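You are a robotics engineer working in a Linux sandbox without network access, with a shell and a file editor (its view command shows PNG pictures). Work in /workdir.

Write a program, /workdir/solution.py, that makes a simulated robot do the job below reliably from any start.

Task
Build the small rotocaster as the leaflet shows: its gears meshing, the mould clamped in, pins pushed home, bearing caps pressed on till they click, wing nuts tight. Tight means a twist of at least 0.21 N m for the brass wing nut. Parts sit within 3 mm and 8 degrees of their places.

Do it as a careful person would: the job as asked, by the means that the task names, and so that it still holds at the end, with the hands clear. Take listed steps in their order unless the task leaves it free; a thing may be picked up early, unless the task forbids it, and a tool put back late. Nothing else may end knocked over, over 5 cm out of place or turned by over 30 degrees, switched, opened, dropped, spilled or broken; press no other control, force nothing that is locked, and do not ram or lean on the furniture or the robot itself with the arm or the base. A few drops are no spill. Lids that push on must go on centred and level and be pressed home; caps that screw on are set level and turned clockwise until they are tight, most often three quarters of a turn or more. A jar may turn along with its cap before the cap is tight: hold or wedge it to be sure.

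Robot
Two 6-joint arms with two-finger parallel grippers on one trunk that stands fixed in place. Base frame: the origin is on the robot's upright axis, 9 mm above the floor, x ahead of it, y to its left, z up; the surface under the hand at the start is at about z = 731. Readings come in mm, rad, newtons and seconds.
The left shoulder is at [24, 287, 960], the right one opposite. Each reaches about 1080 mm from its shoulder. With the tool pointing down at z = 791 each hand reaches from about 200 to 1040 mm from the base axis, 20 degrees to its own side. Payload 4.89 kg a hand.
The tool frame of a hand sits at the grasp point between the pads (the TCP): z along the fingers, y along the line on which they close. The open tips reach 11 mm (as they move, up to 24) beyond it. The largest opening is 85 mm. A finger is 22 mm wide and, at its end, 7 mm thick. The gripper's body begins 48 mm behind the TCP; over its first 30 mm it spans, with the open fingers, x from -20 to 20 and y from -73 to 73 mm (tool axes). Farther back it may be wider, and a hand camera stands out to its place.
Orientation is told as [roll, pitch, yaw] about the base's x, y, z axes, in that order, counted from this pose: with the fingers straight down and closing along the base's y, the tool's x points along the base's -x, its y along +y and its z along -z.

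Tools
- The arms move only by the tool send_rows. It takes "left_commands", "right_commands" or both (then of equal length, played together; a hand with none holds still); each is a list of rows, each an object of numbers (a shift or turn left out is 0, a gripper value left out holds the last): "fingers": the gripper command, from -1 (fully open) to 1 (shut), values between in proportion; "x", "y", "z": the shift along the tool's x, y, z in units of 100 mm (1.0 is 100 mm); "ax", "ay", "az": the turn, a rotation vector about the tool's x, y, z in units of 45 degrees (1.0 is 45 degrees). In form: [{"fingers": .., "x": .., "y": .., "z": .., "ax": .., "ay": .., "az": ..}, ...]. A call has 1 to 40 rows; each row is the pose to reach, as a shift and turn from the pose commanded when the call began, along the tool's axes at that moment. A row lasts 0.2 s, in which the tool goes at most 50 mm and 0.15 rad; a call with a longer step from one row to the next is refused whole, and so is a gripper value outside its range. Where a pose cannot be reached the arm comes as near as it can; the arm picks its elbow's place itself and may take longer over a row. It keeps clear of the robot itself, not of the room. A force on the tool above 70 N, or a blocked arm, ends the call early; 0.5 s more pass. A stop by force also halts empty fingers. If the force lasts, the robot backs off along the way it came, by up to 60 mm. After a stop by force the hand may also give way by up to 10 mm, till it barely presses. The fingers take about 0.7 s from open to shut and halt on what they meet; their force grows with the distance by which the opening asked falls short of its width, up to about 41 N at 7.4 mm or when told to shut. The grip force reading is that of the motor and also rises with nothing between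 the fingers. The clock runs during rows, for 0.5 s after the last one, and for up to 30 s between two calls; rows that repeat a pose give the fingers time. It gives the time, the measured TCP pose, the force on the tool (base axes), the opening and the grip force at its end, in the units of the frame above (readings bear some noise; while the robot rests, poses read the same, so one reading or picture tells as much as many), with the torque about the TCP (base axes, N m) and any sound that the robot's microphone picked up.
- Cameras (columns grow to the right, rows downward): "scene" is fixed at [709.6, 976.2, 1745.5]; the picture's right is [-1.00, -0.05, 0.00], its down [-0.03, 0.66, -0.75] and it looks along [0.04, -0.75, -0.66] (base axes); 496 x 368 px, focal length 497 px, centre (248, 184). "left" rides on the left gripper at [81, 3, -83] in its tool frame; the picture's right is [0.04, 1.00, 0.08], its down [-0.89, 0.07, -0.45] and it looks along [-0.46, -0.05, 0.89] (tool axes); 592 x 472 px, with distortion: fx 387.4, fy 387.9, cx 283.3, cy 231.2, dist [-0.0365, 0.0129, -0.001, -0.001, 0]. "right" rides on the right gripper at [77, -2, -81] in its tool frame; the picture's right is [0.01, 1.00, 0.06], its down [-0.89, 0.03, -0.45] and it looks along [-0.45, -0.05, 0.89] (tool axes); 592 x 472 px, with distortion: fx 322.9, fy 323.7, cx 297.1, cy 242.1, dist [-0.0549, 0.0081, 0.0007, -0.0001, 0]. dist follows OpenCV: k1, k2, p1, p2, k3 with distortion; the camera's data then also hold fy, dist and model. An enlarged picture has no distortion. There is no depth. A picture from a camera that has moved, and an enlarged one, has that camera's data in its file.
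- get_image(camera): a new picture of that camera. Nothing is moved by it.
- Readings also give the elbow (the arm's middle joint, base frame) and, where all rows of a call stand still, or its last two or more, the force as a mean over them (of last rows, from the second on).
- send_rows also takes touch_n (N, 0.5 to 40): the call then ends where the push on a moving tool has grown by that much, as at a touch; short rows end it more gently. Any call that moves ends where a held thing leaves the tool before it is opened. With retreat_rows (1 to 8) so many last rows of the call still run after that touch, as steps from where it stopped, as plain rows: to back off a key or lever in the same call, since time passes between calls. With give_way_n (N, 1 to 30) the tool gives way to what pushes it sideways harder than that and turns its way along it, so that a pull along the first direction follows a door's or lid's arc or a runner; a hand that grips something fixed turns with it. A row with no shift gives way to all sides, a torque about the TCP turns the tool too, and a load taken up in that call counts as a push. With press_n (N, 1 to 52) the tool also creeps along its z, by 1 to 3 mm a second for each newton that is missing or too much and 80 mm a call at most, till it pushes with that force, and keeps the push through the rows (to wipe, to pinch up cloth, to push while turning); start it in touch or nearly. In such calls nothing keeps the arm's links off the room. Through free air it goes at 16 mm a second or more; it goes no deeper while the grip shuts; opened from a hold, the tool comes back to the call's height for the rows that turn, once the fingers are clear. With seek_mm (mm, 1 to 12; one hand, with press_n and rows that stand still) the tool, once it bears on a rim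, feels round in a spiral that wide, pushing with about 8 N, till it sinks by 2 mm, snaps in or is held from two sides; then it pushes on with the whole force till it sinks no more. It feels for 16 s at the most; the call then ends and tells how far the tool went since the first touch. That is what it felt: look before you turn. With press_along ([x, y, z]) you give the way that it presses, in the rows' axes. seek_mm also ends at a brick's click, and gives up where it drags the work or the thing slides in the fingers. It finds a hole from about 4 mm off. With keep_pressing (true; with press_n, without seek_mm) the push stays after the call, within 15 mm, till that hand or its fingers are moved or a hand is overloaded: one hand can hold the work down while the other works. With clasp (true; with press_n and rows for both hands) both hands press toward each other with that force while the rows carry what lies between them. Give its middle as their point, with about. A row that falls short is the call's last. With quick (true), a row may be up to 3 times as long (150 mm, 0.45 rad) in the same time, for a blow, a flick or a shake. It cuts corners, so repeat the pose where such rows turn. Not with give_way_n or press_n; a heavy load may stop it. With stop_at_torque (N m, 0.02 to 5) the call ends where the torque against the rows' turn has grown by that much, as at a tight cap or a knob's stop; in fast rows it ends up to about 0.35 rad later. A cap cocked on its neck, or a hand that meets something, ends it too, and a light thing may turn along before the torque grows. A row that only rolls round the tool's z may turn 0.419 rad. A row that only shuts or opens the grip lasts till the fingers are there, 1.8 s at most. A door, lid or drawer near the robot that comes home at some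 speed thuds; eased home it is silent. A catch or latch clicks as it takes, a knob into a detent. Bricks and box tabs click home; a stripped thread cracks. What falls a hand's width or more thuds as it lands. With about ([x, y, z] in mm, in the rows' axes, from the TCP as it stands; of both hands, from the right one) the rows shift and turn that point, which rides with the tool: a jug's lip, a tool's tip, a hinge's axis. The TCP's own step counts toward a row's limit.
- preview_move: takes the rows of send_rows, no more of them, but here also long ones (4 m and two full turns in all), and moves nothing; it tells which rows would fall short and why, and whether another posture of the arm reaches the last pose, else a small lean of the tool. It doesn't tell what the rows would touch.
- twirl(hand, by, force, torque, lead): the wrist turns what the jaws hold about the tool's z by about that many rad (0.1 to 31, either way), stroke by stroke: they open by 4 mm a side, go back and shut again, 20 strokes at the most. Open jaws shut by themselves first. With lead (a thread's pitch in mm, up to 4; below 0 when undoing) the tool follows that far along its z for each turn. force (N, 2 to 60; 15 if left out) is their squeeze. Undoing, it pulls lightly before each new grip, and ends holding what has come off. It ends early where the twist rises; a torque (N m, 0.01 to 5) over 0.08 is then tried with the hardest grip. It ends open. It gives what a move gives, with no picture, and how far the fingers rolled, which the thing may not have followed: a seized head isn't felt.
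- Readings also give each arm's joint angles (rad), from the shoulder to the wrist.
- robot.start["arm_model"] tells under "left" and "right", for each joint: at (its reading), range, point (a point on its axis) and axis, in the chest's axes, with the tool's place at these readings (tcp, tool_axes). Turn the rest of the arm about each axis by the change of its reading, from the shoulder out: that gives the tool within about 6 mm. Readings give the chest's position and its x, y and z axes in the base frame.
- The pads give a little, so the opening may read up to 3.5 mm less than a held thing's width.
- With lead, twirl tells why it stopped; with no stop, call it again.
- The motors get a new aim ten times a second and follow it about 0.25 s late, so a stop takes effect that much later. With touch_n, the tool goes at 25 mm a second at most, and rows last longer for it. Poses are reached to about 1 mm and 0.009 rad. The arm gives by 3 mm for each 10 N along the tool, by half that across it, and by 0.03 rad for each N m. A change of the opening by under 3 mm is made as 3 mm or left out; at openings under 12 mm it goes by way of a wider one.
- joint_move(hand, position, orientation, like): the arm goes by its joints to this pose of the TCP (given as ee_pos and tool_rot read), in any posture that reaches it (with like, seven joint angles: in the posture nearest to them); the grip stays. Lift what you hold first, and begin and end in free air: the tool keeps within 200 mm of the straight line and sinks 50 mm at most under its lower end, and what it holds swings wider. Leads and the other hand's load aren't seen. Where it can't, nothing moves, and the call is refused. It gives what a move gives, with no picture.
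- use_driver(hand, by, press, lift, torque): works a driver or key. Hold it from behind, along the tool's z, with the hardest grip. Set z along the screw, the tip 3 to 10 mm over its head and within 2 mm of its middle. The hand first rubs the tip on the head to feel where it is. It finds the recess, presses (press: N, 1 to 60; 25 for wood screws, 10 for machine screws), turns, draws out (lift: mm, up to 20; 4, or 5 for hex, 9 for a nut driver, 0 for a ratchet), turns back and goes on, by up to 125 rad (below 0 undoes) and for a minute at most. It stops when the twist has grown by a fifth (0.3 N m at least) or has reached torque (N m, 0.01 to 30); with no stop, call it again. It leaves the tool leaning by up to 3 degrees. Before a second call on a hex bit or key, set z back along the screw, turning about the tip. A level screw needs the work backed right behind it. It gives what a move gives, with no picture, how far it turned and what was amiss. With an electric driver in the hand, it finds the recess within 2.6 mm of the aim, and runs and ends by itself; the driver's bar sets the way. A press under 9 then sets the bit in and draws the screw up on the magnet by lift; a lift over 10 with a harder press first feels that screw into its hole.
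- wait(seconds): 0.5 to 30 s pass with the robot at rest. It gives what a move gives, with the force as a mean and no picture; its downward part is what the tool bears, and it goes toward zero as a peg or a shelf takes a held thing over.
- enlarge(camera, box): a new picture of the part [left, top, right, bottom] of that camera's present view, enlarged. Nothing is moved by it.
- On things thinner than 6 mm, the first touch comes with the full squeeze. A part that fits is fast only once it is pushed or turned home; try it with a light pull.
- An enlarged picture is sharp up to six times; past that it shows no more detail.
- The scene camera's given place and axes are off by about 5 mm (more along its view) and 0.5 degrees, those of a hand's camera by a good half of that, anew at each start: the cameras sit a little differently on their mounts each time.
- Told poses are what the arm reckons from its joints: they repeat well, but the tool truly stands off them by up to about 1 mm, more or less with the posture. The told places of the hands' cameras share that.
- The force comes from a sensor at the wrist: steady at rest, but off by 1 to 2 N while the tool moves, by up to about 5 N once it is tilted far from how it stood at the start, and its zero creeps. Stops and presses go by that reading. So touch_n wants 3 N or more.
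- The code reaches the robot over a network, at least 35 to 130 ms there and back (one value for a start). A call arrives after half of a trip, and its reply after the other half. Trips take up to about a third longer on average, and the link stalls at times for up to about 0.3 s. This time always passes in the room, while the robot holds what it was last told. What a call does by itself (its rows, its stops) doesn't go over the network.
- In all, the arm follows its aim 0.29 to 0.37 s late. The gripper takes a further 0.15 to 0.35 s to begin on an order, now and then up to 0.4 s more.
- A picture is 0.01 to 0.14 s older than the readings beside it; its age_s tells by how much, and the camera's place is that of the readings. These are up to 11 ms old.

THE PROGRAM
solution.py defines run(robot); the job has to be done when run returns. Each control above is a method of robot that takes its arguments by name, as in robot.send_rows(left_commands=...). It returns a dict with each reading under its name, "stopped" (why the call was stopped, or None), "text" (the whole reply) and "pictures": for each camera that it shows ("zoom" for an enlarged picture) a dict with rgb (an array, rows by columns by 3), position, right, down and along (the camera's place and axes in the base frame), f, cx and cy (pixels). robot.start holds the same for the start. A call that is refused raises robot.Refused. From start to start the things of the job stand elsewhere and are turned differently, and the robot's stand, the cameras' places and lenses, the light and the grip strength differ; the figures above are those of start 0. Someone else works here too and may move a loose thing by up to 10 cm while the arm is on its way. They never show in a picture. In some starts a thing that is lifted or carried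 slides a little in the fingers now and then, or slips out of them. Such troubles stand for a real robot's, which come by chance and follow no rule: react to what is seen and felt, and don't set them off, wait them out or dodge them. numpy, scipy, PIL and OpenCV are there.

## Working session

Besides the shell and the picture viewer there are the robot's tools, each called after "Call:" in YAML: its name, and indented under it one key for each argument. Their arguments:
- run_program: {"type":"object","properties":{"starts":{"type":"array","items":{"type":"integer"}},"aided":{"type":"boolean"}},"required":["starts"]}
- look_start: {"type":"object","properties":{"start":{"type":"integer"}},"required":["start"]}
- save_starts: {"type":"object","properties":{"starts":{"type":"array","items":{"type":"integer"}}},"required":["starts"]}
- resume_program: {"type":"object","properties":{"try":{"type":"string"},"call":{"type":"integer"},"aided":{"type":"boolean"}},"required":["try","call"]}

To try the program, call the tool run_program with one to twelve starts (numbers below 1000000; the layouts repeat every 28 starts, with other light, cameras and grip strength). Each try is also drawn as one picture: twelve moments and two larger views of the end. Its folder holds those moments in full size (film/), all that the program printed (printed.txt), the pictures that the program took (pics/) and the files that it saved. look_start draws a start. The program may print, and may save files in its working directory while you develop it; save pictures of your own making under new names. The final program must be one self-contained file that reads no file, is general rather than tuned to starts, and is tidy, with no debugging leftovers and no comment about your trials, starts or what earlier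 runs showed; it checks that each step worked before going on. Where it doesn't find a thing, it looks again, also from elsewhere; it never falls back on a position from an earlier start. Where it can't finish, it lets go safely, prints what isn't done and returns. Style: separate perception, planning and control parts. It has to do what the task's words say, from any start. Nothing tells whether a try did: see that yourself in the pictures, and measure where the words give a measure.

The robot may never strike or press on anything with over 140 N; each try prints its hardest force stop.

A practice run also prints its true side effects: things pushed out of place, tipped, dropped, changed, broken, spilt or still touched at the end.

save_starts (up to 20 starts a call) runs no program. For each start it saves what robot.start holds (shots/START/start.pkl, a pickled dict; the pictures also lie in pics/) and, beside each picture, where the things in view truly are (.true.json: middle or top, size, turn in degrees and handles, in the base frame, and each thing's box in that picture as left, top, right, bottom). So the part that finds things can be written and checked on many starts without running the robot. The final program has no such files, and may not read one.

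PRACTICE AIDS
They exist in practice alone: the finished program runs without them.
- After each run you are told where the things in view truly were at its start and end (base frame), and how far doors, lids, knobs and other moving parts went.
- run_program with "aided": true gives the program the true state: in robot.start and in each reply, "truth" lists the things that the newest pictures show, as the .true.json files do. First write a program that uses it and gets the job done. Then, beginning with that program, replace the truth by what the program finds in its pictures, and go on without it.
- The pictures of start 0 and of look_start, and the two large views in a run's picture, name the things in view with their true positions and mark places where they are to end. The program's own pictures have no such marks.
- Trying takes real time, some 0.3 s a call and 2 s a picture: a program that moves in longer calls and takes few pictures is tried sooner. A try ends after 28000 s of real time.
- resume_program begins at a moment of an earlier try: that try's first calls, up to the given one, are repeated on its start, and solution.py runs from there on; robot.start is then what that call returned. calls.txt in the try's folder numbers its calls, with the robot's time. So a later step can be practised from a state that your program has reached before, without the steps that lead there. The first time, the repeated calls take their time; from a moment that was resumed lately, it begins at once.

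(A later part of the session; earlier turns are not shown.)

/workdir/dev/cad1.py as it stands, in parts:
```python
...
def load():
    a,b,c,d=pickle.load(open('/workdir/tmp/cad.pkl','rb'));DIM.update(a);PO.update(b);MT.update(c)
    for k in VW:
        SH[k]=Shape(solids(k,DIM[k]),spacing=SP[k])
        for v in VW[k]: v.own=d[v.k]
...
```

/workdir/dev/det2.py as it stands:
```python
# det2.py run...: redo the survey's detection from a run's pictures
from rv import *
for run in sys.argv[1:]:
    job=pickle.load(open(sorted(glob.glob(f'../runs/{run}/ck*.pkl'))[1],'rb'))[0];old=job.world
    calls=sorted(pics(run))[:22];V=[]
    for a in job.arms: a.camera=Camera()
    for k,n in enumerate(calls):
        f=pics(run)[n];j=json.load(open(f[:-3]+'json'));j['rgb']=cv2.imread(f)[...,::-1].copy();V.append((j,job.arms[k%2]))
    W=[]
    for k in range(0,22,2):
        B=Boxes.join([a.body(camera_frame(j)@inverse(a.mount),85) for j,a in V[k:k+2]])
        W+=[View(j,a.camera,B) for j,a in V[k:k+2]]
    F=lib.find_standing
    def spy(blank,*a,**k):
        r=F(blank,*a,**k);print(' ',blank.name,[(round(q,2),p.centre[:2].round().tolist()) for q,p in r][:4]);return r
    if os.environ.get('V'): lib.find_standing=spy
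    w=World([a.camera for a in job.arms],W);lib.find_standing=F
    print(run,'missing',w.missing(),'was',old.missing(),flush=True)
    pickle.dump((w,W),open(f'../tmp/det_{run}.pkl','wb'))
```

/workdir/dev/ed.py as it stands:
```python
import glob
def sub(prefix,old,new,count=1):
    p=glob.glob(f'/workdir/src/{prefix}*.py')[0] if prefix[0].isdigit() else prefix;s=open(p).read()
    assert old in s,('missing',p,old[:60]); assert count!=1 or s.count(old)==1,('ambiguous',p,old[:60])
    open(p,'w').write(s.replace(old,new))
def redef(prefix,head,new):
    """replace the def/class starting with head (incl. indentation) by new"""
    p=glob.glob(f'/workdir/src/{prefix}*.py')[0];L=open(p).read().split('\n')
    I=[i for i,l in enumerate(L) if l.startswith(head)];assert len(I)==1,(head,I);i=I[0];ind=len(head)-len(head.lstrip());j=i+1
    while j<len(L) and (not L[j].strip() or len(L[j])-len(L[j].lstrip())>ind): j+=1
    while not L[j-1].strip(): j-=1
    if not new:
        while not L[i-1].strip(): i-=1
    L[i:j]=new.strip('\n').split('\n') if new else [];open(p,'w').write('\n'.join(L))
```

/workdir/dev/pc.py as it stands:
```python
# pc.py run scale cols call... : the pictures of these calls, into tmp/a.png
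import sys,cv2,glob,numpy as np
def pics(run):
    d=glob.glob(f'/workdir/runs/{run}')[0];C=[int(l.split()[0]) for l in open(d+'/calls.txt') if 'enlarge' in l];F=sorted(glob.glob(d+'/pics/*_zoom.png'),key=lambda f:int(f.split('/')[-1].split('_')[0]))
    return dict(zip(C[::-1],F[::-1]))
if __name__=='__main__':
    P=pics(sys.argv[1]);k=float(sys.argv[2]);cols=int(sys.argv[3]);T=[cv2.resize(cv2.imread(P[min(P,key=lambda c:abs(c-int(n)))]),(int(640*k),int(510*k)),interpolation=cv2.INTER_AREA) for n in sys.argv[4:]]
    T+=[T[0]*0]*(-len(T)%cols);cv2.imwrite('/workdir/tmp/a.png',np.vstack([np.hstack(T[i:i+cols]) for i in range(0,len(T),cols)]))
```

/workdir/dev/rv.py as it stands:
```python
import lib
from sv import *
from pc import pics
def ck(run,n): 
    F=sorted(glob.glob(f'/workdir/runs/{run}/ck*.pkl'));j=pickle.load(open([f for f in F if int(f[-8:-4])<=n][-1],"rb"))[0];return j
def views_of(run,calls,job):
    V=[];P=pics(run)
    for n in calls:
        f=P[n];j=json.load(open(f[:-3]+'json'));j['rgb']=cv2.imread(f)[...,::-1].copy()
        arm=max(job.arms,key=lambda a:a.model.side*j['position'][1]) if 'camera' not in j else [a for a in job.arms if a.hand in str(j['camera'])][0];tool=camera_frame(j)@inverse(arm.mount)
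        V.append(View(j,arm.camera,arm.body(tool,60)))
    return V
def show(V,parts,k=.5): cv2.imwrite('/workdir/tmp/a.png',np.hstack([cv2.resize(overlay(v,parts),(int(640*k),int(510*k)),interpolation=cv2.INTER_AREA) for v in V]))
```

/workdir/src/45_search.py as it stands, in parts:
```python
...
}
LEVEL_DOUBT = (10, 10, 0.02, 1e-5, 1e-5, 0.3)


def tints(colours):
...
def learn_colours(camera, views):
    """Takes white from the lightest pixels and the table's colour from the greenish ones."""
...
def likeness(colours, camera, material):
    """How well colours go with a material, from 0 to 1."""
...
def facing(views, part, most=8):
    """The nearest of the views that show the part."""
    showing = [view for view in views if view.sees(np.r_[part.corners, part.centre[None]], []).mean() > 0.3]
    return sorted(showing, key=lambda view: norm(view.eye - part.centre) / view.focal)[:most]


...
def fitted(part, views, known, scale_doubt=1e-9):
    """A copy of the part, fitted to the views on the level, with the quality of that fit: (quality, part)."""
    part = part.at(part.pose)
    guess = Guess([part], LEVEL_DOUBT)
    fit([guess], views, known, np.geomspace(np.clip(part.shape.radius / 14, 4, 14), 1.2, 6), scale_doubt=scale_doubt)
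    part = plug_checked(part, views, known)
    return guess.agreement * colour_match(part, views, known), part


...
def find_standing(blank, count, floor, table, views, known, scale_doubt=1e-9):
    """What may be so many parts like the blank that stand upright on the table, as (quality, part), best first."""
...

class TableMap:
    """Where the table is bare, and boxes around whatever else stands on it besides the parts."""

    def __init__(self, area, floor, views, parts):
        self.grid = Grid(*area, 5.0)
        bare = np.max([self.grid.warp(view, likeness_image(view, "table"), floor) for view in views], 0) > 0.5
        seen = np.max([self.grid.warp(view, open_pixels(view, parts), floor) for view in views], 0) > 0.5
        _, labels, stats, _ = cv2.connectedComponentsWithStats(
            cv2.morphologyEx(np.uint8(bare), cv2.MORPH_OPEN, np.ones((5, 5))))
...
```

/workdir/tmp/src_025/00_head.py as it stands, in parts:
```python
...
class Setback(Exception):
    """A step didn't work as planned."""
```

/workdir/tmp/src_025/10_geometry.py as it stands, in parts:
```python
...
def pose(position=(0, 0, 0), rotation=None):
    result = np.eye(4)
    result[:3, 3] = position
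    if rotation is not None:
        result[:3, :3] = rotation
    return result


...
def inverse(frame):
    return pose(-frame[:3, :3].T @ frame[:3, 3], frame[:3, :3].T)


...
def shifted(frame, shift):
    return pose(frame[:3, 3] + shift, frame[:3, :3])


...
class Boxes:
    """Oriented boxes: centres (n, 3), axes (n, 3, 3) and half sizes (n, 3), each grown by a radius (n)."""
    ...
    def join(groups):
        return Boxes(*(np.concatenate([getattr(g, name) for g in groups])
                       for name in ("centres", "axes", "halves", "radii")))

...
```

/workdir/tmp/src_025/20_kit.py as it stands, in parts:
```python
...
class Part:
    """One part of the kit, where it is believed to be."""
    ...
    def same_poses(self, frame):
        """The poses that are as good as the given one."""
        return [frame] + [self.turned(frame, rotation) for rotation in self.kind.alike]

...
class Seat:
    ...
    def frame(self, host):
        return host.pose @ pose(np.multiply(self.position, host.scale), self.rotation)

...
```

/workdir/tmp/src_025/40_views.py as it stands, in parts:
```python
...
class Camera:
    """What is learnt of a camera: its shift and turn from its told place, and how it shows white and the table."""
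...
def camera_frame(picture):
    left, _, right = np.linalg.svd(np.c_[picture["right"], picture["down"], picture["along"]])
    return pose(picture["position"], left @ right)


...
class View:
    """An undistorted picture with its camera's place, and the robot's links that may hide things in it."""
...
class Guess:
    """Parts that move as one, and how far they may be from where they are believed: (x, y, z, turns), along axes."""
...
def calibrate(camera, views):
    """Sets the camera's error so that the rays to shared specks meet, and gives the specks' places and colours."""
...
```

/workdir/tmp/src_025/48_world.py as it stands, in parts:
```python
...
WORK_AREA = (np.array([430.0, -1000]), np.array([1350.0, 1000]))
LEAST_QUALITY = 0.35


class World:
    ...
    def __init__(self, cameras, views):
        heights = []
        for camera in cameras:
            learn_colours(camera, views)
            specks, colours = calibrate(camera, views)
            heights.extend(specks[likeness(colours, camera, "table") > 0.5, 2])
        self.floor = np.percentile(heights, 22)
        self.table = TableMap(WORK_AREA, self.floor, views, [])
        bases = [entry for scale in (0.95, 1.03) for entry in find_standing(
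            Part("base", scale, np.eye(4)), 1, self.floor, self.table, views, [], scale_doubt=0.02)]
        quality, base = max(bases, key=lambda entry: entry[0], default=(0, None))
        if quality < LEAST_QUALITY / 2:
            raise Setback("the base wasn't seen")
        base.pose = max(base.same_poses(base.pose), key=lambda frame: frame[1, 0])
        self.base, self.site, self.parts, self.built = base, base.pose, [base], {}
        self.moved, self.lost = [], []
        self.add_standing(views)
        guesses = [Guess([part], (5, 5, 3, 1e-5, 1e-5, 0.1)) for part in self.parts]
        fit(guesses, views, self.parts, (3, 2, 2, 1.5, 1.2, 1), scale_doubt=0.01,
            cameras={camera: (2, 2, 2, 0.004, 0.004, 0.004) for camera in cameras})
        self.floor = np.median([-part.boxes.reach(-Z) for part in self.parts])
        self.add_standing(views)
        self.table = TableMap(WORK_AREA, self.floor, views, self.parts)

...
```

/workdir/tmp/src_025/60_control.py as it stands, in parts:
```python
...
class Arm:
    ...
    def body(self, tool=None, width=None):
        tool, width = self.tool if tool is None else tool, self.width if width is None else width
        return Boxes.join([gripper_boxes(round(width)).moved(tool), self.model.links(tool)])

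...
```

Call:
run_program:
  starts: [58,59,60,65,67,70]

```text
start 58: the program ran to its end; ended at 2097 s after 1243 calls; force stops 0; side effects: none; picture: runs/025_start58/film.png
truly, at the start (base frame, mm): caster base middle [883.0, 76.0, 762.0], turned -80.0 degrees; caster upright middle [682.0, -454.0, 797.0], turned -111.0 degrees; locking pin middle [741.0, 130.0, 744.0], turned -73.0 degrees; loading rest middle [877.0, -316.0, 789.0], turned 14.0 degrees; caster upright middle [882.0, -155.0, 797.0], turned 162.0 degrees; locking pin middle [679.0, 197.0, 744.0], turned -90.0 degrees; loading rest middle [1029.0, -312.0, 789.0], turned 2.0 degrees; outer frame middle [859.0, 353.0, 752.0], turned 7.0 degrees; inner frame middle [722.0, -300.0, 770.0], turned 13.0 degrees; trial mould middle [760.0, -461.0, 758.0], turned -66.0 degrees; clamp bar middle [675.0, -99.0, 741.0], turned -5.0 degrees; caster crank middle [725.0, 483.0, 746.0], turned 69.0 degrees; long bearing cap middle [647.0, 291.0, 743.0], turned -20.0 degrees; long bearing cap middle [738.0, -43.0, 743.0], turned -120.0 degrees; short bearing cap middle [763.0, 33.0, 743.0], turned 103.0 degrees; short bearing cap middle [831.0, 512.0, 743.0], turned 162.0 degrees
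truly, at the end (base frame, mm): caster base middle [737.0, 53.0, 762.0], turned -83.0 degrees; caster upright middle [721.0, 194.0, 816.0], turned -83.0 degrees; locking pin middle [720.0, 208.0, 774.0], turned 179.0 degrees; loading rest middle [742.0, 4.0, 797.0], turned 97.0 degrees; caster upright middle [753.0, -88.0, 816.0], turned -84.0 degrees; locking pin middle [755.0, -103.0, 774.0], turned 13.0 degrees; loading rest middle [732.0, 102.0, 797.0], turned -83.0 degrees; outer frame middle [725.0, 60.0, 867.0], turned 96.0 degrees; inner frame middle [724.0, 50.0, 885.0], turned 96.0 degrees; trial mould middle [737.0, 55.0, 879.0], turned 96.0 degrees; clamp bar middle [737.0, 51.0, 907.0], turned -84.0 degrees; caster crank middle [746.0, 234.0, 859.0], turned -174.0 degrees; long bearing cap middle [721.0, 194.0, 876.0], turned -83.0 degrees; long bearing cap middle [753.0, -88.0, 876.0], turned -84.0 degrees; short bearing cap middle [667.0, 44.0, 882.0], turned 97.0 degrees; short bearing cap middle [807.0, 59.0, 882.0], turned 97.0 degrees
The rotocaster is built.
calls 1243 t 2097 real 2560 setbacks 8

start 59: the program ran to its end; ended at 1968 s after 811 calls; force stops 0; side effects: none; picture: runs/025_start59/film.png
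truly, at the start (base frame, mm): caster base middle [893.0, -45.0, 775.0], turned -97.0 degrees; caster upright middle [843.0, -525.0, 810.0], turned -171.0 degrees; locking pin middle [673.0, 85.0, 758.0], turned -105.0 degrees; loading rest middle [893.0, -437.0, 802.0], turned 0.0 degrees; caster upright middle [1062.0, -408.0, 810.0], turned 126.0 degrees; locking pin middle [683.0, 2.0, 758.0], turned -104.0 degrees; loading rest middle [945.0, -319.0, 802.0], turned -3.0 degrees; outer frame middle [871.0, 263.0, 766.0], turned -5.0 degrees; inner frame middle [782.0, -334.0, 784.0], turned -11.0 degrees; trial mould middle [735.0, -480.0, 772.0], turned -179.0 degrees; clamp bar middle [691.0, -168.0, 755.0], turned -1.0 degrees; caster crank middle [935.0, 398.0, 760.0], turned 66.0 degrees; long bearing cap middle [739.0, -15.0, 757.0], turned 88.0 degrees; long bearing cap middle [723.0, -72.0, 757.0], turned -70.0 degrees; short bearing cap middle [951.0, 487.0, 757.0], turned -138.0 degrees; short bearing cap middle [758.0, 58.0, 757.0], turned -150.0 degrees
truly, at the end (base frame, mm): caster base middle [804.0, 101.0, 775.0], turned -90.0 degrees; locking pin middle [673.0, 85.0, 758.0], turned -105.0 degrees; loading rest middle [893.0, -437.0, 802.0], turned 0.0 degrees; caster upright middle [1062.0, -408.0, 810.0], turned 126.0 degrees; locking pin middle [649.0, 3.0, 758.0], turned -75.0 degrees; loading rest middle [945.0, -319.0, 802.0], turned -3.0 degrees; outer frame middle [983.0, 350.0, 777.0], turned -179.0 degrees; inner frame middle [782.0, -334.0, 784.0], turned -11.0 degrees; trial mould middle [735.0, -480.0, 772.0], turned -179.0 degrees; clamp bar middle [691.0, -168.0, 755.0], turned -1.0 degrees; caster crank middle [935.0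, 398.0, 760.0], turned 61.0 degrees; long bearing cap middle [684.0, 11.0, 757.0], turned 105.0 degrees; long bearing cap middle [693.0, -65.0, 757.0], turned -24.0 degrees; short bearing cap middle [951.0, 487.0, 757.0], turned -138.0 degrees; short bearing cap middle [705.0, 72.0, 757.0], turned -91.0 degrees; brass wing nut middle [754.0, 498.0, 757.0], turned -160.0 degrees
Stopped: the machine isn't where it was.
Not done: fit the upright, fit the upright, fit the pin, fit the pin, fit the rest, fit the rest, fit the outer frame, fit the long cap, fit the long cap, fit the inner frame, fit the short cap, fit the short cap, fit the mould, fit the clamp bar, fit the wing nut, fit the wing nut, tighten a wing nut, tighten a wing nut, fit the crank, check the machine.
calls 811 t 1968 real 1834 setbacks 11

start 60: the program ran to its end; ended at 2017 s after 1102 calls; force stops 0; side effects: none; picture: runs/025_start60/film.png
truly, at the start (base frame, mm): caster base middle [881.0, -182.0, 765.0], turned -106.0 degrees; caster upright middle [676.0, -394.0, 800.0], turned 70.0 degrees; locking pin middle [643.0, 13.0, 747.0], turned -101.0 degrees; loading rest middle [775.0, -517.0, 791.0], turned 12.0 degrees; caster upright middle [639.0, -475.0, 800.0], turned 170.0 degrees; locking pin middle [696.0, -14.0, 747.0], turned 70.0 degrees; loading rest middle [901.0, -541.0, 791.0], turned 4.0 degrees; outer frame middle [831.0, 154.0, 755.0], turned -4.0 degrees; inner frame middle [645.0, -652.0, 773.0], turned 175.0 degrees; trial mould middle [1085.0, -447.0, 761.0], turned 32.0 degrees; clamp bar middle [635.0, -305.0, 744.0], turned -21.0 degrees; caster crank middle [781.0, 307.0, 749.0], turned 45.0 degrees; long bearing cap middle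 [699.0, -93.0, 746.0], turned 100.0 degrees; long bearing cap middle [688.0, -179.0, 746.0], turned 10.0 degrees; short bearing cap middle [654.0, 302.0, 746.0], turned 126.0 degrees; short bearing cap middle [923.0, -434.0, 746.0], turned 1.0 degrees
truly, at the end (base frame, mm): caster base middle [839.0, -200.0, 765.0], turned -90.0 degrees; caster upright middle [838.0, -342.0, 819.0], turned 90.0 degrees; locking pin middle [839.0, -44.0, 777.0], turned 8.0 degrees; loading rest middle [838.0, -249.0, 800.0], turned 89.0 degrees; caster upright middle [839.0, -58.0, 819.0], turned -90.0 degrees; locking pin middle [838.0, -356.0, 777.0], turned 172.0 degrees; loading rest middle [839.0, -151.0, 800.0], turned 90.0 degrees; outer frame middle [827.0, -190.0, 870.0], turned 90.0 degrees; inner frame middle [825.0, -199.0, 888.0], turned 89.0 degrees; trial mould middle [838.0, -196.0, 881.0], turned 89.0 degrees; clamp bar middle [839.0, -200.0, 910.0], turned -91.0 degrees; caster crank middle [868.0, -20.0, 862.0], turned 180.0 degrees; long bearing cap middle [838.0, -342.0, 879.0], turned -90.0 degrees; long bearing cap middle [839.0, -58.0, 879.0], turned 90.0 degrees; short bearing cap middle [768.0, -199.0, 885.0], turned 90.0 degrees; short bearing cap middle [909.0, -200.0, 885.0], turned 90.0 degrees
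The rotocaster is built.
calls 1102 t 2017 real 2286 setbacks 2

start 65: the program ran to its end; ended at 2286 s after 1269 calls; force stops 0; side effects: none; picture: runs/025_start65/film.png
truly, at the start (base frame, mm): caster base middle [913.0, 190.0, 767.0], turned -91.0 degrees; caster upright middle [764.0, -18.0, 803.0], turned 98.0 degrees; locking pin middle [663.0, -9.0, 749.0], turned -80.0 degrees; loading rest middle [835.0, -172.0, 795.0], turned -17.0 degrees; caster upright middle [1003.0, -140.0, 803.0], turned 162.0 degrees; locking pin middle [1004.0, -46.0, 749.0], turned -123.0 degrees; loading rest middle [890.0, -237.0, 795.0], turned -4.0 degrees; outer frame middle [782.0, 471.0, 757.0], turned 1.0 degrees; inner frame middle [694.0, -180.0, 776.0], turned 138.0 degrees; trial mould middle [782.0, -403.0, 763.0], turned 179.0 degrees; clamp bar middle [661.0, 115.0, 746.0], turned -13.0 degrees; caster crank middle [788.0, 620.0, 751.0], turned 98.0 degrees; long bearing cap middle [739.0, 227.0, 748.0], turned 16.0 degrees; long bearing cap middle [683.0, 305.0, 748.0], turned 5.0 degrees; short bearing cap middle [778.0, 305.0, 748.0], turned 108.0 degrees; short bearing cap middle [711.0, 654.0, 748.0], turned 138.0 degrees
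truly, at the end (base frame, mm): caster base middle [731.0, 149.0, 767.0], turned -87.0 degrees; caster upright middle [724.0, 294.0, 823.0], turned 92.0 degrees; locking pin middle [738.0, -10.0, 780.0], turned -4.0 degrees; loading rest middle [729.0, 199.0, 803.0], turned -87.0 degrees; caster upright middle [737.0, 5.0, 823.0], turned 93.0 degrees; locking pin middle [723.0, 308.0, 780.0], turned -179.0 degrees; loading rest middle [733.0, 99.0, 803.0], turned -87.0 degrees; outer frame middle [718.0, 157.0, 875.0], turned 93.0 degrees; inner frame middle [719.0, 147.0, 893.0], turned 93.0 degrees; trial mould middle [731.0, 151.0, 887.0], turned 92.0 degrees; clamp bar middle [732.0, 146.0, 915.0], turned -87.0 degrees; caster crank middle [752.0, 333.0, 866.0], turned -177.0 degrees; long bearing cap middle [737.0, 4.0, 884.0], turned -87.0 degrees; long bearing cap middle [724.0, 294.0, 884.0], turned -87.0 degrees; short bearing cap middle [659.0, 145.0, 890.0], turned -87.0 degrees; short bearing cap middle [802.0, 151.0, 890.0], turned 93.0 degrees
The rotocaster is built.
calls 1269 t 2286 real 2558 setbacks 10

start 67: the program ran to its end; ended at 1954 s after 1178 calls; force stops 0; side effects: none; picture: runs/025_start67/film.png
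truly, at the start (base frame, mm): caster base middle [899.0, 139.0, 769.0], turned -91.0 degrees; caster upright middle [737.0, -73.0, 804.0], turned -133.0 degrees; locking pin middle [614.0, 88.0, 751.0], turned -113.0 degrees; loading rest middle [850.0, -224.0, 795.0], turned -7.0 degrees; caster upright middle [857.0, -101.0, 804.0], turned 6.0 degrees; locking pin middle [613.0, 248.0, 751.0], turned 77.0 degrees; loading rest middle [987.0, -234.0, 795.0], turned 6.0 degrees; outer frame middle [770.0, 409.0, 759.0], turned 6.0 degrees; inner frame middle [704.0, -250.0, 777.0], turned 28.0 degrees; trial mould middle [835.0, -396.0, 765.0], turned -167.0 degrees; clamp bar middle [655.0, -5.0, 748.0], turned -44.0 degrees; caster crank middle [816.0, 569.0, 753.0], turned 99.0 degrees; long bearing cap middle [680.0, 96.0, 750.0], turned -12.0 degrees; long bearing cap middle [750.0, 70.0, 750.0], turned -57.0 degrees; short bearing cap middle [984.0, -110.0, 750.0], turned -24.0 degrees; short bearing cap middle [754.0, 208.0, 750.0], turned -175.0 degrees
truly, at the end (base frame, mm): caster base middle [703.0, 100.0, 769.0], turned -90.0 degrees; caster upright middle [704.0, -41.0, 823.0], turned -90.0 degrees; locking pin middle [704.0, -55.0, 781.0], turned -171.0 degrees; loading rest middle [704.0, 148.0, 804.0], turned -90.0 degrees; caster upright middle [703.0, 240.0, 823.0], turned 90.0 degrees; locking pin middle [702.0, 254.0, 781.0], turned -171.0 degrees; loading rest middle [704.0, 51.0, 804.0], turned -90.0 degrees; outer frame middle [692.0, 109.0, 873.0], turned 90.0 degrees; inner frame middle [690.0, 99.0, 891.0], turned 90.0 degrees; trial mould middle [702.0, 102.0, 885.0], turned 90.0 degrees; clamp bar middle [703.0, 98.0, 913.0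], turned -91.0 degrees; caster crank middle [732.0, 278.0, 865.0], turned -180.0 degrees; long bearing cap middle [703.0, 240.0, 882.0], turned -90.0 degrees; long bearing cap middle [704.0, -40.0, 882.0], turned 90.0 degrees; short bearing cap middle [634.0, 99.0, 888.0], turned -90.0 degrees; short bearing cap middle [773.0, 99.0, 888.0], turned -90.0 degrees
The rotocaster is built.
calls 1178 t 1954 real 2366 setbacks 1

start 70: the program ran to its end; ended at 303 s after 166 calls; force stops 0; side effects: none; picture: runs/025_start70/film.png
truly, at the start (base frame, mm): caster base middle [890.0, -37.0, 765.0], turned -73.0 degrees; caster upright middle [729.0, -116.0, 803.0], turned -136.0 degrees; locking pin middle [709.0, 33.0, 746.0], turned -106.0 degrees; loading rest middle [901.0, -437.0, 794.0], turned -4.0 degrees; caster upright middle [922.0, -261.0, 803.0], turned -92.0 degrees; locking pin middle [648.0, 87.0, 746.0], turned -103.0 degrees; loading rest middle [987.0, -392.0, 794.0], turned -5.0 degrees; outer frame middle [762.0, 253.0, 755.0], turned -166.0 degrees; inner frame middle [762.0, -372.0, 774.0], turned -82.0 degrees; trial mould middle [829.0, -573.0, 761.0], turned -179.0 degrees; clamp bar middle [650.0, -170.0, 743.0], turned 24.0 degrees; caster crank middle [791.0, 405.0, 749.0], turned 43.0 degrees; long bearing cap middle [659.0, -38.0, 745.0], turned -164.0 degrees; long bearing cap middle [742.0, -45.0, 745.0], turned 102.0 degrees; short bearing cap middle [843.0, 484.0, 745.0], turned 3.0 degrees; short bearing cap middle [762.0, -262.0, 745.0], turned 5.0 degrees
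truly, at the end (base frame, mm): caster base middle [800.0, -31.0, 765.0], turned -67.0 degrees; caster upright middle [1010.0, -250.0, 803.0], turned -149.0 degrees; locking pin middle [986.0, 150.0, 746.0], turned -59.0 degrees; loading rest middle [901.0, -437.0, 794.0], turned -4.0 degrees; caster upright middle [922.0, -261.0, 803.0], turned -92.0 degrees; locking pin middle [610.0, 351.0, 746.0], turned 90.0 degrees; loading rest middle [987.0, -392.0, 794.0], turned -5.0 degrees; outer frame middle [761.0, 254.0, 755.0], turned -166.0 degrees; inner frame middle [762.0, -372.0, 774.0], turned -82.0 degrees; trial mould middle [829.0, -573.0, 761.0], turned -179.0 degrees; clamp bar middle [759.0, -500.0, 743.0], turned 90.0 degrees; caster crank middle [791.0, 405.0, 749.0], turned 43.0 degrees; long bearing cap middle [985.0, 300.0, 745.0], turned -150.0 degrees; long bearing cap middle [986.0, 225.0, 745.0], turned 60.0 degrees; short bearing cap middle [843.0, 484.0, 745.0], turned 3.0 degrees; short bearing cap middle [762.0, -262.0, 745.0], turned 5.0 degrees
Stopped: there is no way to get the upright to its seat.
Not done: fit the upright, fit the upright, fit the pin, fit the pin, fit the rest, fit the rest, fit the outer frame, fit the long cap, fit the long cap, fit the inner frame, fit the short cap, fit the short cap, fit the mould, fit the clamp bar, fit the wing nut, fit the wing nut, tighten a wing nut, tighten a wing nut, fit the crank, check the machine.
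calls 166 t 303 real 420 setbacks 11
```

```bash
cd /workdir && cat dev/lg.sh; grep -v review runs/025_start59/log.txt | head -60 | cut -c1-150; echo; grep -v review runs/025_start70/log.txt | tail -52 | head -30 | cut -c1-150
```

```text
#!/bin/bash
# lg.sh run [from] [to]: the log without the routine lines
awk -v a=${2:-0} -v b=${3:-99999} '{n=substr($1,2)+0; if(n>=a&&n<=b) print}' /workdir/runs/$1/log.txt | cut -c1-${W:-170}
[0] == built -1 t 0 real 0
[33] site [ 780. -100.] 80.0 2.04 16004.08
[33] site [ 760. -100.] 90.0 1.22 16002.45
[33] site [ 800. -100.] 105.0 3.31 16006.62
[33] site [ 780. -200.] 95.0 2.29 17004.57
[33] site [ 800. -150.] 90.0 2.55 17005.1
[33] site [ 820. -150.] 80.0 3.41 17006.81
[33] site [ 780. -150.] 100.0 2.15 17004.31
[33] site [ 800. -200.] 85.0 3.71 17007.42
[33] site [800. 100.] 110.0 4.44 29.46
[33] site [800. 100.] 90.0 3.74 27.58
[33] site [780. 100.] 100.0 3.15 29.85
[33] == built 0 t 39 real 265 upright inner frame crank wing nut wing nut
[35] machine 0.82 107 [-0.59 -1.01 -0.   -0.   -0.    0.  ]
[37] confirm outer frame 0.51
[37] SETBACK the outer frame has shifted
[37] == built 0 t 74 real 281 upright inner frame crank wing nut wing nut
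[39] machine 0.86 95 [ 0.28 -0.02 -0.   -0.   -0.   -0.  ]
[41] confirm outer frame 0.49
[44] grip outer frame left 0.04 3.64 2.5 0.26
[45] drawn [0.16 0.46 5.92] False
[50] confirm outer frame 0.48
[50] == built 0 t 97 real 301 upright inner frame crank wing nut wing nut
[52] machine 0.86 96 [-0.04 -0.03 -0.   -0.   -0.    0.  ]
[54] confirm long cap 0.54
[54] SETBACK the long cap has shifted
[54] == built 0 t 102 real 305 upright inner frame crank wing nut wing nut
[56] gone long cap 0.15 0.51
[56] machine 0.63 161 [-6.99 14.2   0.   -0.    0.   -0.  ]
[63] machine 0.5 938 [ 1.43 -0.88 -0.    0.   -0.    0.01]
[63] gone pin 0.15 3.0
[63] gone pin 0.12 2.54
[63] spot long cap 0.37 1.68 [734.14 -15.28 770.02]
[69] stray long cap 0.19 1.38 [734.92 -13.1    5.84] [-0.95  0.02  0.3 ] False
[75] machine 0.57 595 [ 2.74 -6.24  0.   -0.   -0.   -0.01]
[75] gone long cap 0.14 1.79
[75] spot pin 0.81 1.03 [683.03   2.09 758.52]
[82] stray pin 0.58 0.94 [683.     1.37  -2.61] [ 0.01  0.99 -0.1 ] False
[89] machine 0.51 758 [ 4.44 -5.29 -0.    0.   -0.   -0.  ]
[89] spot long cap 0.55 1.59 [718.61 -71.79 770.49]
[95] stray long cap 0.31 1.35 [716.68 -71.92   9.36] [0.93 0.01 0.36] True
[102] machine 0.42 687 [0. 0. 0. 0. 0. 0.]
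[102] SETBACK the machine isn't where it was
[102] == built 0 t 222 real 400 upright inner frame crank long cap long cap pin pin wing nut wing nut
[104] machine 0.81 270 [-0.04  1.78  0.    0.    0.    0.  ]
[111] machine 0.54 1499 [-1.16 -4.5  -0.   -0.   -0.    0.  ]
[111] gone short cap 0.12 1.55
[111] spot long cap 0.38 1.57 [718.19 -75.79 769.  ]
[117] stray long cap 0.23 1.3 [720.15 -74.37   5.76] [0.9  0.01 0.43] False
[124] machine 0.55 1034 [-0.26  2.52 -0.   -0.   -0.    0.  ]
[124] spot short cap 0.45 1.4 [755.66  57.93 768.15]
[130] stray short cap 0.39 1.38 [756.11  56.93   1.29] [-0.02  0.05 -1.  ] False
[137] machine 0.47 1417 [-0.87 -0.67  0.   -0.   -0.   -0.  ]
[137] spot pin 0.35 1.89 [682.66   1.83 765.62]
[144] stray pin 0.27 1.66 [682.94   2.08   4.15] [0.26 0.96 0.14] True
[150] machine 0.58 667 [-1.5  7.9 -0.   0.  -0.   0. ]
[150] spot pin 0.43 1.64 [671.79  84.01 764.62]
[156] stray pin 0.28 1.62 [671.51  84.71   2.53] [ 0.27 -0.94  0.21] False
[163] machine 0.49 1402 [ 2.64 -8.26  0.   -0.   -0.   -0.  ]
[163] spot long cap 0.39 1.49 [721.78 -74.19 768.08]

[97] drawn [ 0.04 -0.05  0.48] False
[103] confirm long cap 0.85
[103] == built 0 t 194 real 302
[105] machine 0.96 100 [ 1.13 -0.07  0.   -0.   -0.    0.01]
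[107] confirm long cap 0.86
[110] grip long cap left -0.07 1.96 1.17 10.0
[111] drawn [0.14 0.06 0.68] False
[117] confirm long cap 0.88
[117] == built 0 t 219 real 322
[119] machine 0.0 0 [0. 0. 0. 0. 0. 0.]
[121] confirm wing nut 0.73
[124] grip wing nut left -0.31 1.5 1.5 0.26
[125] drawn [-0.34 -0.14  0.6 ] False
[131] confirm wing nut 0.77
[131] == built 0 t 243 real 341
[133] machine 0.0 0 [0. 0. 0. 0. 0. 0.]
[136] machine 0.98 259 [-0.29  0.06  0.01  0.   -0.   -0.  ]
[139] grip base left -0.35 0.02 0.0 0.26
[143] machine 0.96 269 [49.7  15.29  0.    0.   -0.    0.27]
[143] == built 0 t 266 real 360
[145] machine 0.96 280 [-0.05 -0.03  0.    0.   -0.   -0.  ]
[145] SETBACK there is no way to get the upright to its seat
[145] == built 0 t 266 real 364
[147] machine 0.97 280 [-0.08 -0.    0.01  0.   -0.    0.  ]
[147] SETBACK there is no way to get the upright to its seat
[147] == built 0 t 266 real 369
[149] machine 0.96 280 [-0.    0.01  0.    0.   -0.    0.  ]
[149] SETBACK there is no way to get the upright to its seat
[149] == built 0 t 266 real 374
[151] machine 0.96 280 [ 0. -0.  0.  0. -0.  0.]
```

```bash
cd /workdir && for s in 58 60 65 67; do echo == $s; grep -E "SETBACK|gone|frames off|eased|dropped" runs/025_start$s/log.txt | cut -c1-130; done
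```

```text
== 58
[209] SETBACK the fingers didn't close properly on the long cap
[231] SETBACK the fingers didn't close properly on the long cap
[252] SETBACK the fingers didn't close properly on the long cap
[273] SETBACK the fingers didn't close properly on the long cap
[1004] SETBACK the fingers didn't close properly on the wing nut
[1013] SETBACK the fingers didn't close properly on the wing nut
[1022] SETBACK the fingers didn't close properly on the wing nut
[1031] SETBACK the fingers didn't close properly on the wing nut
[1221] frames off [-0.16  1.36 -0.  ]
[1228] eased [-0.16  1.36 -0.  ] [-0.16 -0.04 -0.3 ] [ 0.99 -2.24 -0.62]
[1240] frames off [-0.03  0.29  0.  ]
== 60
[559] SETBACK the wing nut isn't where it was
[666] SETBACK the wing nut isn't where it was
[1099] frames off [0.   0.32 0.  ]
== 65
[127] SETBACK the fingers didn't close properly on the wing nut
[202] SETBACK the pin has slipped out of the fingers
[202] dropped pin [988.02 -62.73 148.46]
[225] SETBACK the pin has slipped out of the fingers
[225] dropped pin [961.39 -27.41  87.4 ]
[327] SETBACK the pin has slipped out of the fingers
[327] dropped pin [886.67  46.   220.33]
[594] SETBACK the short cap has slipped out of the fingers
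[594] dropped short cap [707.73 -76.06  49.76]
[651] SETBACK the short cap doesn't click
[961] SETBACK the fingers didn't close properly on the wing nut
[970] SETBACK the fingers didn't close properly on the wing nut
[979] SETBACK the fingers didn't close properly on the wing nut
[988] SETBACK the fingers didn't close properly on the wing nut
[1247] frames off [-0.1   2.27 -0.  ]
[1254] eased [-0.1   2.27 -0.  ] [ 0.3  -0.63 -0.1 ] [ 0.63 -1.61  0.35]
[1266] frames off [ 0.   -0.05 -0.  ]
== 67
[1022] SETBACK the crank has slipped out of the fingers
[1022] dropped crank [804.34 467.92  66.43]
[1156] frames off [-0.    1.34 -0.  ]
[1163] eased [-0.    1.34 -0.  ] [-0.1  -0.56 -0.  ] [-0.87 -1.04  0.86]
[1175] frames off [ 0.  -0.5 -0. ]
```

```bash
cd /workdir/dev && export OMP_NUM_THREADS=1 OPENBLAS_NUM_THREADS=1 && V=1 python3 det2.py 025_start59 | cut -c1-200; cat > t1.py <<'E'
from rv import *
j=ck('025_start59',33);w=j.world
print(w.floor,w.scale,[a.camera for a in j.arms])
for p in w.parts: print(p.name,p.centre)
E
python3 t1.py; python3 pc.py 025_start59 0.5 4 2 3 5 6 8 9 20 21
```

```text
  base [(np.float64(0.47), [888.0, -48.0]), (np.float64(0.24), [899.0, 45.0]), (np.float64(0.2), [882.0, -95.0])]
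  base [(np.float64(0.27), [881.0, -43.0]), (np.float64(0.17), [892.0, 27.0]), (np.float64(0.14), [903.0, 85.0]), (np.float64(0.13), [872.0, -108.0])]
  rest [(np.float64(0.51), [889.0, -436.0]), (np.float64(0.48), [888.0, -431.0]), (np.float64(0.47), [940.0, -315.0]), (np.float64(0.47), [940.0, -315.0])]
  upright [(np.float64(0.42), [839.0, -522.0]), (np.float64(0.22), [1102.0, -44.0])]
  inner frame [(np.float64(0.3), [782.0, -336.0]), (np.float64(0.27), [780.0, -334.0]), (np.float64(0.18), [777.0, -360.0])]
  outer frame [(np.float64(0.36), [868.0, 264.0])]
  mould [(np.float64(0.35), [734.0, -473.0]), (np.float64(0.35), [734.0, -473.0])]
  clamp bar [(np.float64(0.46), [722.0, -337.0]), (np.float64(0.39), [839.0, -351.0]), (np.float64(0.37), [690.0, -174.0]), (np.float64(0.32), [690.0, -161.0])]
  crank [(np.float64(0.2), [926.0, 394.0]), (np.float64(0.2), [928.0, 394.0])]
  long cap [(np.float64(0.47), [721.0, -67.0]), (np.float64(0.37), [737.0, -15.0])]
  short cap [(np.float64(0.39), [944.0, 478.0]), (np.float64(0.37), [947.0, 481.0]), (np.float64(0.36), [757.0, 62.0]), (np.float64(0.33), [943.0, 479.0])]
  pin [(np.float64(0.42), [673.0, 86.0]), (np.float64(0.39), [674.0, 91.0]), (np.float64(0.34), [681.0, -1.0]), (np.float64(0.34), [681.0, -1.0])]
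  wing nut [(np.float64(0.14), [1128.0, -76.0])]
  upright [(np.float64(0.24), [1101.0, -29.0])]
  inner frame [(np.float64(0.4), [781.0, -331.0]), (np.float64(0.16), [792.0, -337.0])]
  crank [(np.float64(0.25), [930.0, 394.0]), (np.float64(0.25), [930.0, 394.0])]
  pin [(np.float64(0.43), [682.0, -1.0]), (np.float64(0.43), [682.0, -1.0]), (np.float64(0.42), [682.0, -1.0]), (np.float64(0.21), [684.0, -2.0])]
  wing nut [(np.float64(0.14), [1176.0, -402.0])]
025_start59 missing ['upright', 'inner frame', 'crank', 'wing nut', 'wing nut'] was ['upright', 'inner frame', 'crank', 'wing nut', 'wing nut']
760.7950983713641 0.9413395270486868 [Camera(error=array([ 1.18,  2.82, -3.69, -0.  , -0.  , -0.  ]), white=array([1.07, 1.  , 0.94], dtype=float32), table=array([-0.16,  0.08,  4.35], dtype=float32)), Camera(error=array([ 0.2 ,  0.66, -1.52,  0.  ,  0.  ,  0.  ]), white=array([1.04, 1.  , 0.96], dtype=float32), table=array([-0.16,  0.09,  4.11], dtype=float32))]
base [887.96 -47.86 786.53]
rest [ 889.48 -436.76  810.65]
rest [ 940.85 -316.38  810.24]
upright [ 838.52 -522.52  820.5 ]
outer frame [868.27 264.01 775.71]
mould [ 733.72 -473.92  780.94]
clamp bar [ 722.41 -336.69  766.39]
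long cap [721.78 -68.05 768.38]
long cap [737.54 -14.86 767.99]
short cap [943.99 478.19 769.12]
short cap [756.74  61.19 768.44]
pin [673.09  85.51 770.18]
pin [681.71  -1.07 769.27]
```

View /workdir/tmp/a.png

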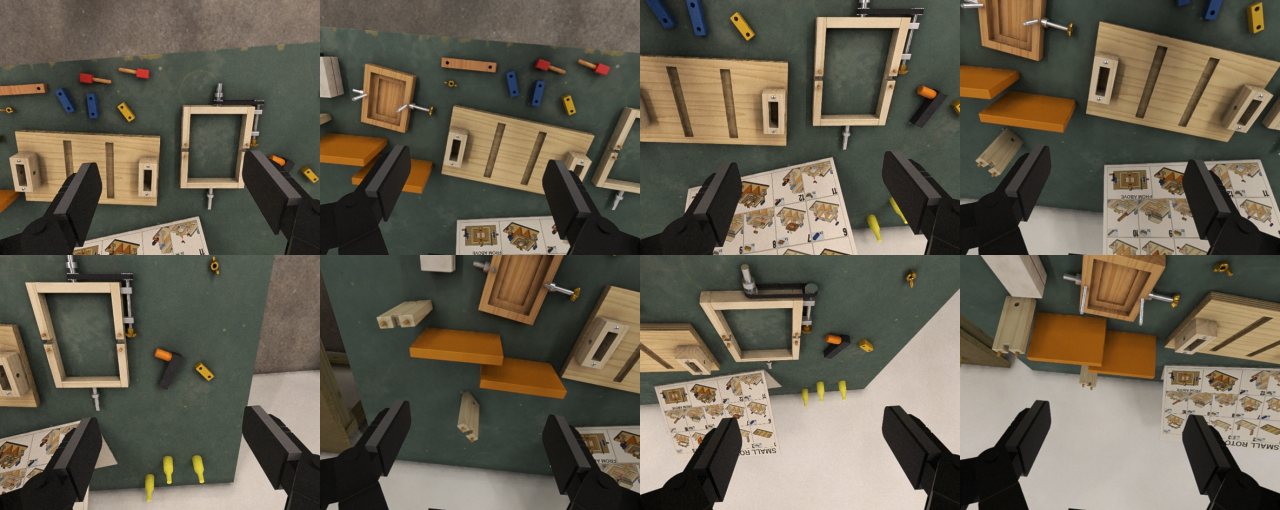

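```bash
cd /workdir/dev && export OMP_NUM_THREADS=1 OPENBLAS_NUM_THREADS=1 && cat >> rv.py <<'E'
def survey_of(run):
    job=pickle.load(open(sorted(glob.glob(f'/workdir/runs/{run}/ck*.pkl'))[1],'rb'))[0];calls=sorted(pics(run))[:22];V=[];W=[]
    for a in job.arms: a.camera=Camera()
    for k,n in enumerate(calls):
        f=pics(run)[n];j=json.load(open(f[:-3]+'json'));j['rgb']=cv2.imread(f)[...,::-1].copy();V.append((j,job.arms[k%2]))
    for k in range(0,22,2):
        B=Boxes.join([a.body(camera_frame(j)@inverse(a.mount),85) for j,a in V[k:k+2]])
        W+=[View(j,a.camera,B) for j,a in V[k:k+2]]
    return job,W
def runs(*pre): return [os.path.basename(r) for p in pre for r in sorted(glob.glob(f'/workdir/runs/{p}*'))]
E
cat > t1.py <<'E'
from rv import *
for r in runs(*sys.argv[1:]):
    j,W=survey_of(r);H=[]
    for a in j.arms:
        learn_colours(a.camera,W);s,c=calibrate(a.camera,W);h=s[likeness(c,a.camera,'table')>.5,2];H.append(h)
    print(r,round(j.world.floor,1),[(len(h),(np.percentile(h,[3,10,22,50])-j.world.floor).round().tolist()) for h in H],flush=True)
E
python3 t1.py 025 > ../tmp/d1.txt & python3 t1.py 024 023; wait; cat ../tmp/d1.txt
```

```text
024_start45 731.7 [(83, [-401.0, -1.0, 0.0, 2.0]), (64, [-740.0, -739.0, -3.0, 1.0])]
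024_start46 741.7 [(121, [-8.0, -2.0, -0.0, 9.0]), (27, [-1.0, 0.0, 1.0, 8.0])]
024_start49 747.8 [(35, [-2.0, -1.0, 2.0, 13.0]), (24, [0.0, 0.0, 1.0, 9.0])]
024_start52 729.7 [(80, [-3.0, -0.0, 1.0, 10.0]), (15, [-2.0, -0.0, 3.0, 13.0])]
024_start54 737.3 [(222, [-4.0, -2.0, -1.0, 0.0]), (50, [-2.0, -1.0, -0.0, 0.0])]
024_start64 746.4 [(114, [-4.0, -2.0, -1.0, -0.0]), (40, [-2.0, -1.0, -1.0, 1.0])]
023_start34 734.5 [(134, [-3.0, -1.0, -0.0, 3.0]), (117, [-4.0, -1.0, -0.0, 0.0])]
023_start35 736.6 [(119, [-6.0, -1.0, 1.0, 7.0]), (38, [-1.0, -0.0, -0.0, 1.0])]
023_start36 746.2 [(32, [-0.0, -0.0, 4.0, 16.0]), (44, [-4.0, -1.0, -0.0, 1.0])]
023_start38 730.3 [(30, [-7.0, -1.0, 2.0, 8.0]), (72, [-3.0, -1.0, -0.0, 0.0])]
023_start43 741.7 [(152, [-4.0, -2.0, -1.0, 1.0]), (11, [-1.0, 1.0, 1.0, 5.0])]
023_start56 731.0 [(119, [-10.0, -4.0, -1.0, 4.0]), (31, [-2.0, -1.0, -0.0, 1.0])]
025_start58 734.4 [(169, [-2.0, -1.0, 0.0, 2.0]), (18, [-1.0, -0.0, 0.0, 2.0])]
025_start59 760.8 [(70, [-17.0, -11.0, -1.0, 3.0]), (14, [-9.0, -3.0, -1.0, 6.0])]
025_start60 737.2 [(39, [-1.0, 0.0, 1.0, 15.0]), (34, [-2.0, -1.0, -1.0, 1.0])]
025_start65 740.4 [(75, [-2.0, -0.0, 1.0, 5.0]), (34, [-3.0, -1.0, -1.0, 1.0])]
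025_start67 742.5 [(51, [-2.0, 1.0, 4.0, 12.0]), (14, [-200.0, -2.0, -0.0, 4.0])]
025_start70 736.7 [(126, [-3.0, -1.0, -0.0, 1.0]), (37, [-3.0, -2.0, -0.0, 3.0])]
```

```bash
cd /workdir/dev && export OMP_NUM_THREADS=1 OPENBLAS_NUM_THREADS=1 && python3 - <<'E'
from ed import *
sub('45','''    """A copy of the part, fitted to the views on the level, with the quality of that fit: (quality, part)."""
    part = part.at(part.pose)
    guess = Guess([part], LEVEL_DOUBT)
''','''    """A copy of the part, fitted to the views on the level, with the quality of that fit: (quality, part).

    As long as the scale is in doubt, so is the height of that level.
    """
    part = part.at(part.pose)
    guess = Guess([part], LEVEL_DOUBT + np.r_[800 * scale_doubt * Z, 0, 0, 0])
''')
E
cat > t1.py <<'E'
from rv import *
for r in sys.argv[1:]:
    j,W=survey_of(r);f=j.world.floor if '59' not in r else 749
    for a in j.arms: learn_colours(a.camera,W);calibrate(a.camera,W)
    for d in (-15,-7,0,12,22):
        T=TableMap(WORK_AREA,f+d,W,[]);o=[]
        for s in (.95,1.03):
            q,b=find_standing(Part('base',s,np.eye(4)),1,f+d,T,W,[],.02)[0];o+=[q,b.pose[2,3]-f,b.scale*100]
        print(r,d,np.array(o),flush=True)
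E
python3 t1.py 025_start59 025_start67 > ../tmp/d1.txt & python3 t1.py 024_start54 023_start36; wait; cat ../tmp/d1.txt
```

```text
024_start54 -15 [  0.39  -7.87  94.23   0.39 -13.68 102.9 ]
024_start54 -7 [  0.43   1.53  94.59   0.37  -3.03 104.26]
024_start54 0 [  0.42   1.76  94.67   0.47   0.25 105.32]
024_start54 12 [  0.42  10.08  96.98   0.63   3.92 104.43]
024_start54 22 [  0.35  21.86  96.54   0.41  15.45 102.63]
023_start36 -15 [  0.34 -12.45  95.31   0.53  -9.44 102.33]
023_start36 -7 [  0.35  -6.42  94.75   0.87  -0.59 100.22]
023_start36 0 [  0.35   2.25  96.47   0.87  -0.52 100.26]
023_start36 12 [  0.55   9.97  97.47   0.86  -0.51 100.25]
023_start36 22 [  0.41  21.59  94.59   0.29  18.99 100.78]
025_start59 -15 [  0.85   0.9   96.27   0.43 -14.28  99.88]
025_start59 -7 [ 0.85  0.83 96.28  0.85  0.88 96.28]
025_start59 0 [ 0.85  0.9  96.27  0.69  0.35 96.74]
025_start59 12 [  0.67   2.26  96.01   0.27  10.64 101.37]
025_start59 22 [  0.33  19.28  92.68   0.21  19.88 103.11]
025_start67 -15 [ 0.39 -7.4  96.08  0.87  0.44 97.05]
025_start67 -7 [ 0.87  0.68 96.96  0.87  0.44 97.05]
025_start67 0 [ 0.87  0.46 97.04  0.87  0.44 97.05]
025_start67 12 [  0.62   8.41  95.3    0.3    8.31 100.68]
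025_start67 22 [  0.43  17.72  93.37   0.25  21.55 102.08]
```

```bash
cd /workdir/dev && export OMP_NUM_THREADS=1 OPENBLAS_NUM_THREADS=1 && python3 - <<'E'
from ed import *
sub('45','''class TableMap:''','''def find_base(floor, table, views):
    """The base, which tells the kit's scale and the table's height better than the given floor does."""
    found = [entry for scale in (0.95, 1.03)
             for entry in find_standing(Part("base", scale, np.eye(4)), 1, floor, table, views, [], scale_doubt=0.02)]
    quality, base = max(found, key=lambda entry: entry[0], default=(0, None))
    for count in range(100 if base else 0):
        if count > 3 and quality > 0.8 - count / 400:
            break
        trial = Part("base", DICE.normal(base.scale, 0.025), shifted(base.pose, DICE.normal(0, (4, 4, 7))))
        for _ in range(2):
            merit, trial = fitted(trial, facing(views, base), [], scale_doubt=0.02)
        quality, base = (merit, trial) if merit > quality else (quality, base)
    if quality < LEAST_QUALITY:
        raise Setback("the base wasn't seen")
    return base


class TableMap:''')
sub('48','''LEAST_QUALITY = 0.35
''','')
sub('45','''LEVEL_DOUBT = (10, 10, 0.02, 1e-5, 1e-5, 0.3)
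''','''LEVEL_DOUBT = (10, 10, 0.02, 1e-5, 1e-5, 0.3)
LEAST_QUALITY = 0.35
''')
sub('48','''        self.floor = np.percentile(heights, 22)
        self.table = TableMap(WORK_AREA, self.floor, views, [])
        bases = [entry for scale in (0.95, 1.03) for entry in find_standing(
            Part("base", scale, np.eye(4)), 1, self.floor, self.table, views, [], scale_doubt=0.02)]
        quality, base = max(bases, key=lambda entry: entry[0], default=(0, None))
        if quality < LEAST_QUALITY / 2:
            raise Setback("the base wasn't seen")
        base.pose = max(base.same_poses(base.pose), key=lambda frame: frame[1, 0])
        self.base, self.site, self.parts, self.built = base, base.pose, [base], {}
        self.moved, self.lost = [], []
''','''        self.table = TableMap(WORK_AREA, np.percentile(heights, 22), views, [])
        self.base = base = find_base(np.percentile(heights, 22), self.table, views)
        base.pose = max(base.same_poses(base.pose), key=lambda frame: frame[1, 0])
        self.floor, self.site = base.pose[2, 3], base.pose
        self.parts, self.built, self.moved, self.lost = [base], {}, [], []
''')
E
cat > t1.py <<'E'
from rv import *
for r in sys.argv[1:]:
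    j,W=survey_of(r);f=j.world.floor if '59' not in r else 749
    for a in j.arms: learn_colours(a.camera,W);calibrate(a.camera,W)
    o=[]
    for d in (-15,0,12,22):
        T=TableMap(WORK_AREA,f+d,W,[]);t=time.time();b=find_base(f+d,T,W)
        o.append(np.array([b.pose[2,3]-f,b.scale*100,round(time.time()-t)]))
    print(r,*o,flush=True)
E
python3 t1.py 025_start59 025_start67 > ../tmp/d1.txt & python3 t1.py 024_start54 023_start36; wait; cat ../tmp/d1.txt
```

```text
024_start54 [ 2.63 89.45 77.  ] [ -0.47 105.43  37.  ] [ -0.39 105.37  15.  ] [ -0.38 105.37  25.  ]
023_start36 [ -0.47 100.2   10.  ] [ -0.52 100.26  10.  ] [ -0.51 100.25  12.  ] [ -0.53 100.23  35.  ]
025_start59 [ 0.9  96.28 10.  ] [ 0.9  96.28  5.  ] [ 0.9  96.27 10.  ] [ 0.9  96.27 11.  ]
025_start67 [ 0.57 97.03 16.  ] [ 0.45 97.05  5.  ] [ 0.44 97.05 14.  ] [ 0.44 97.05 24.  ]
```

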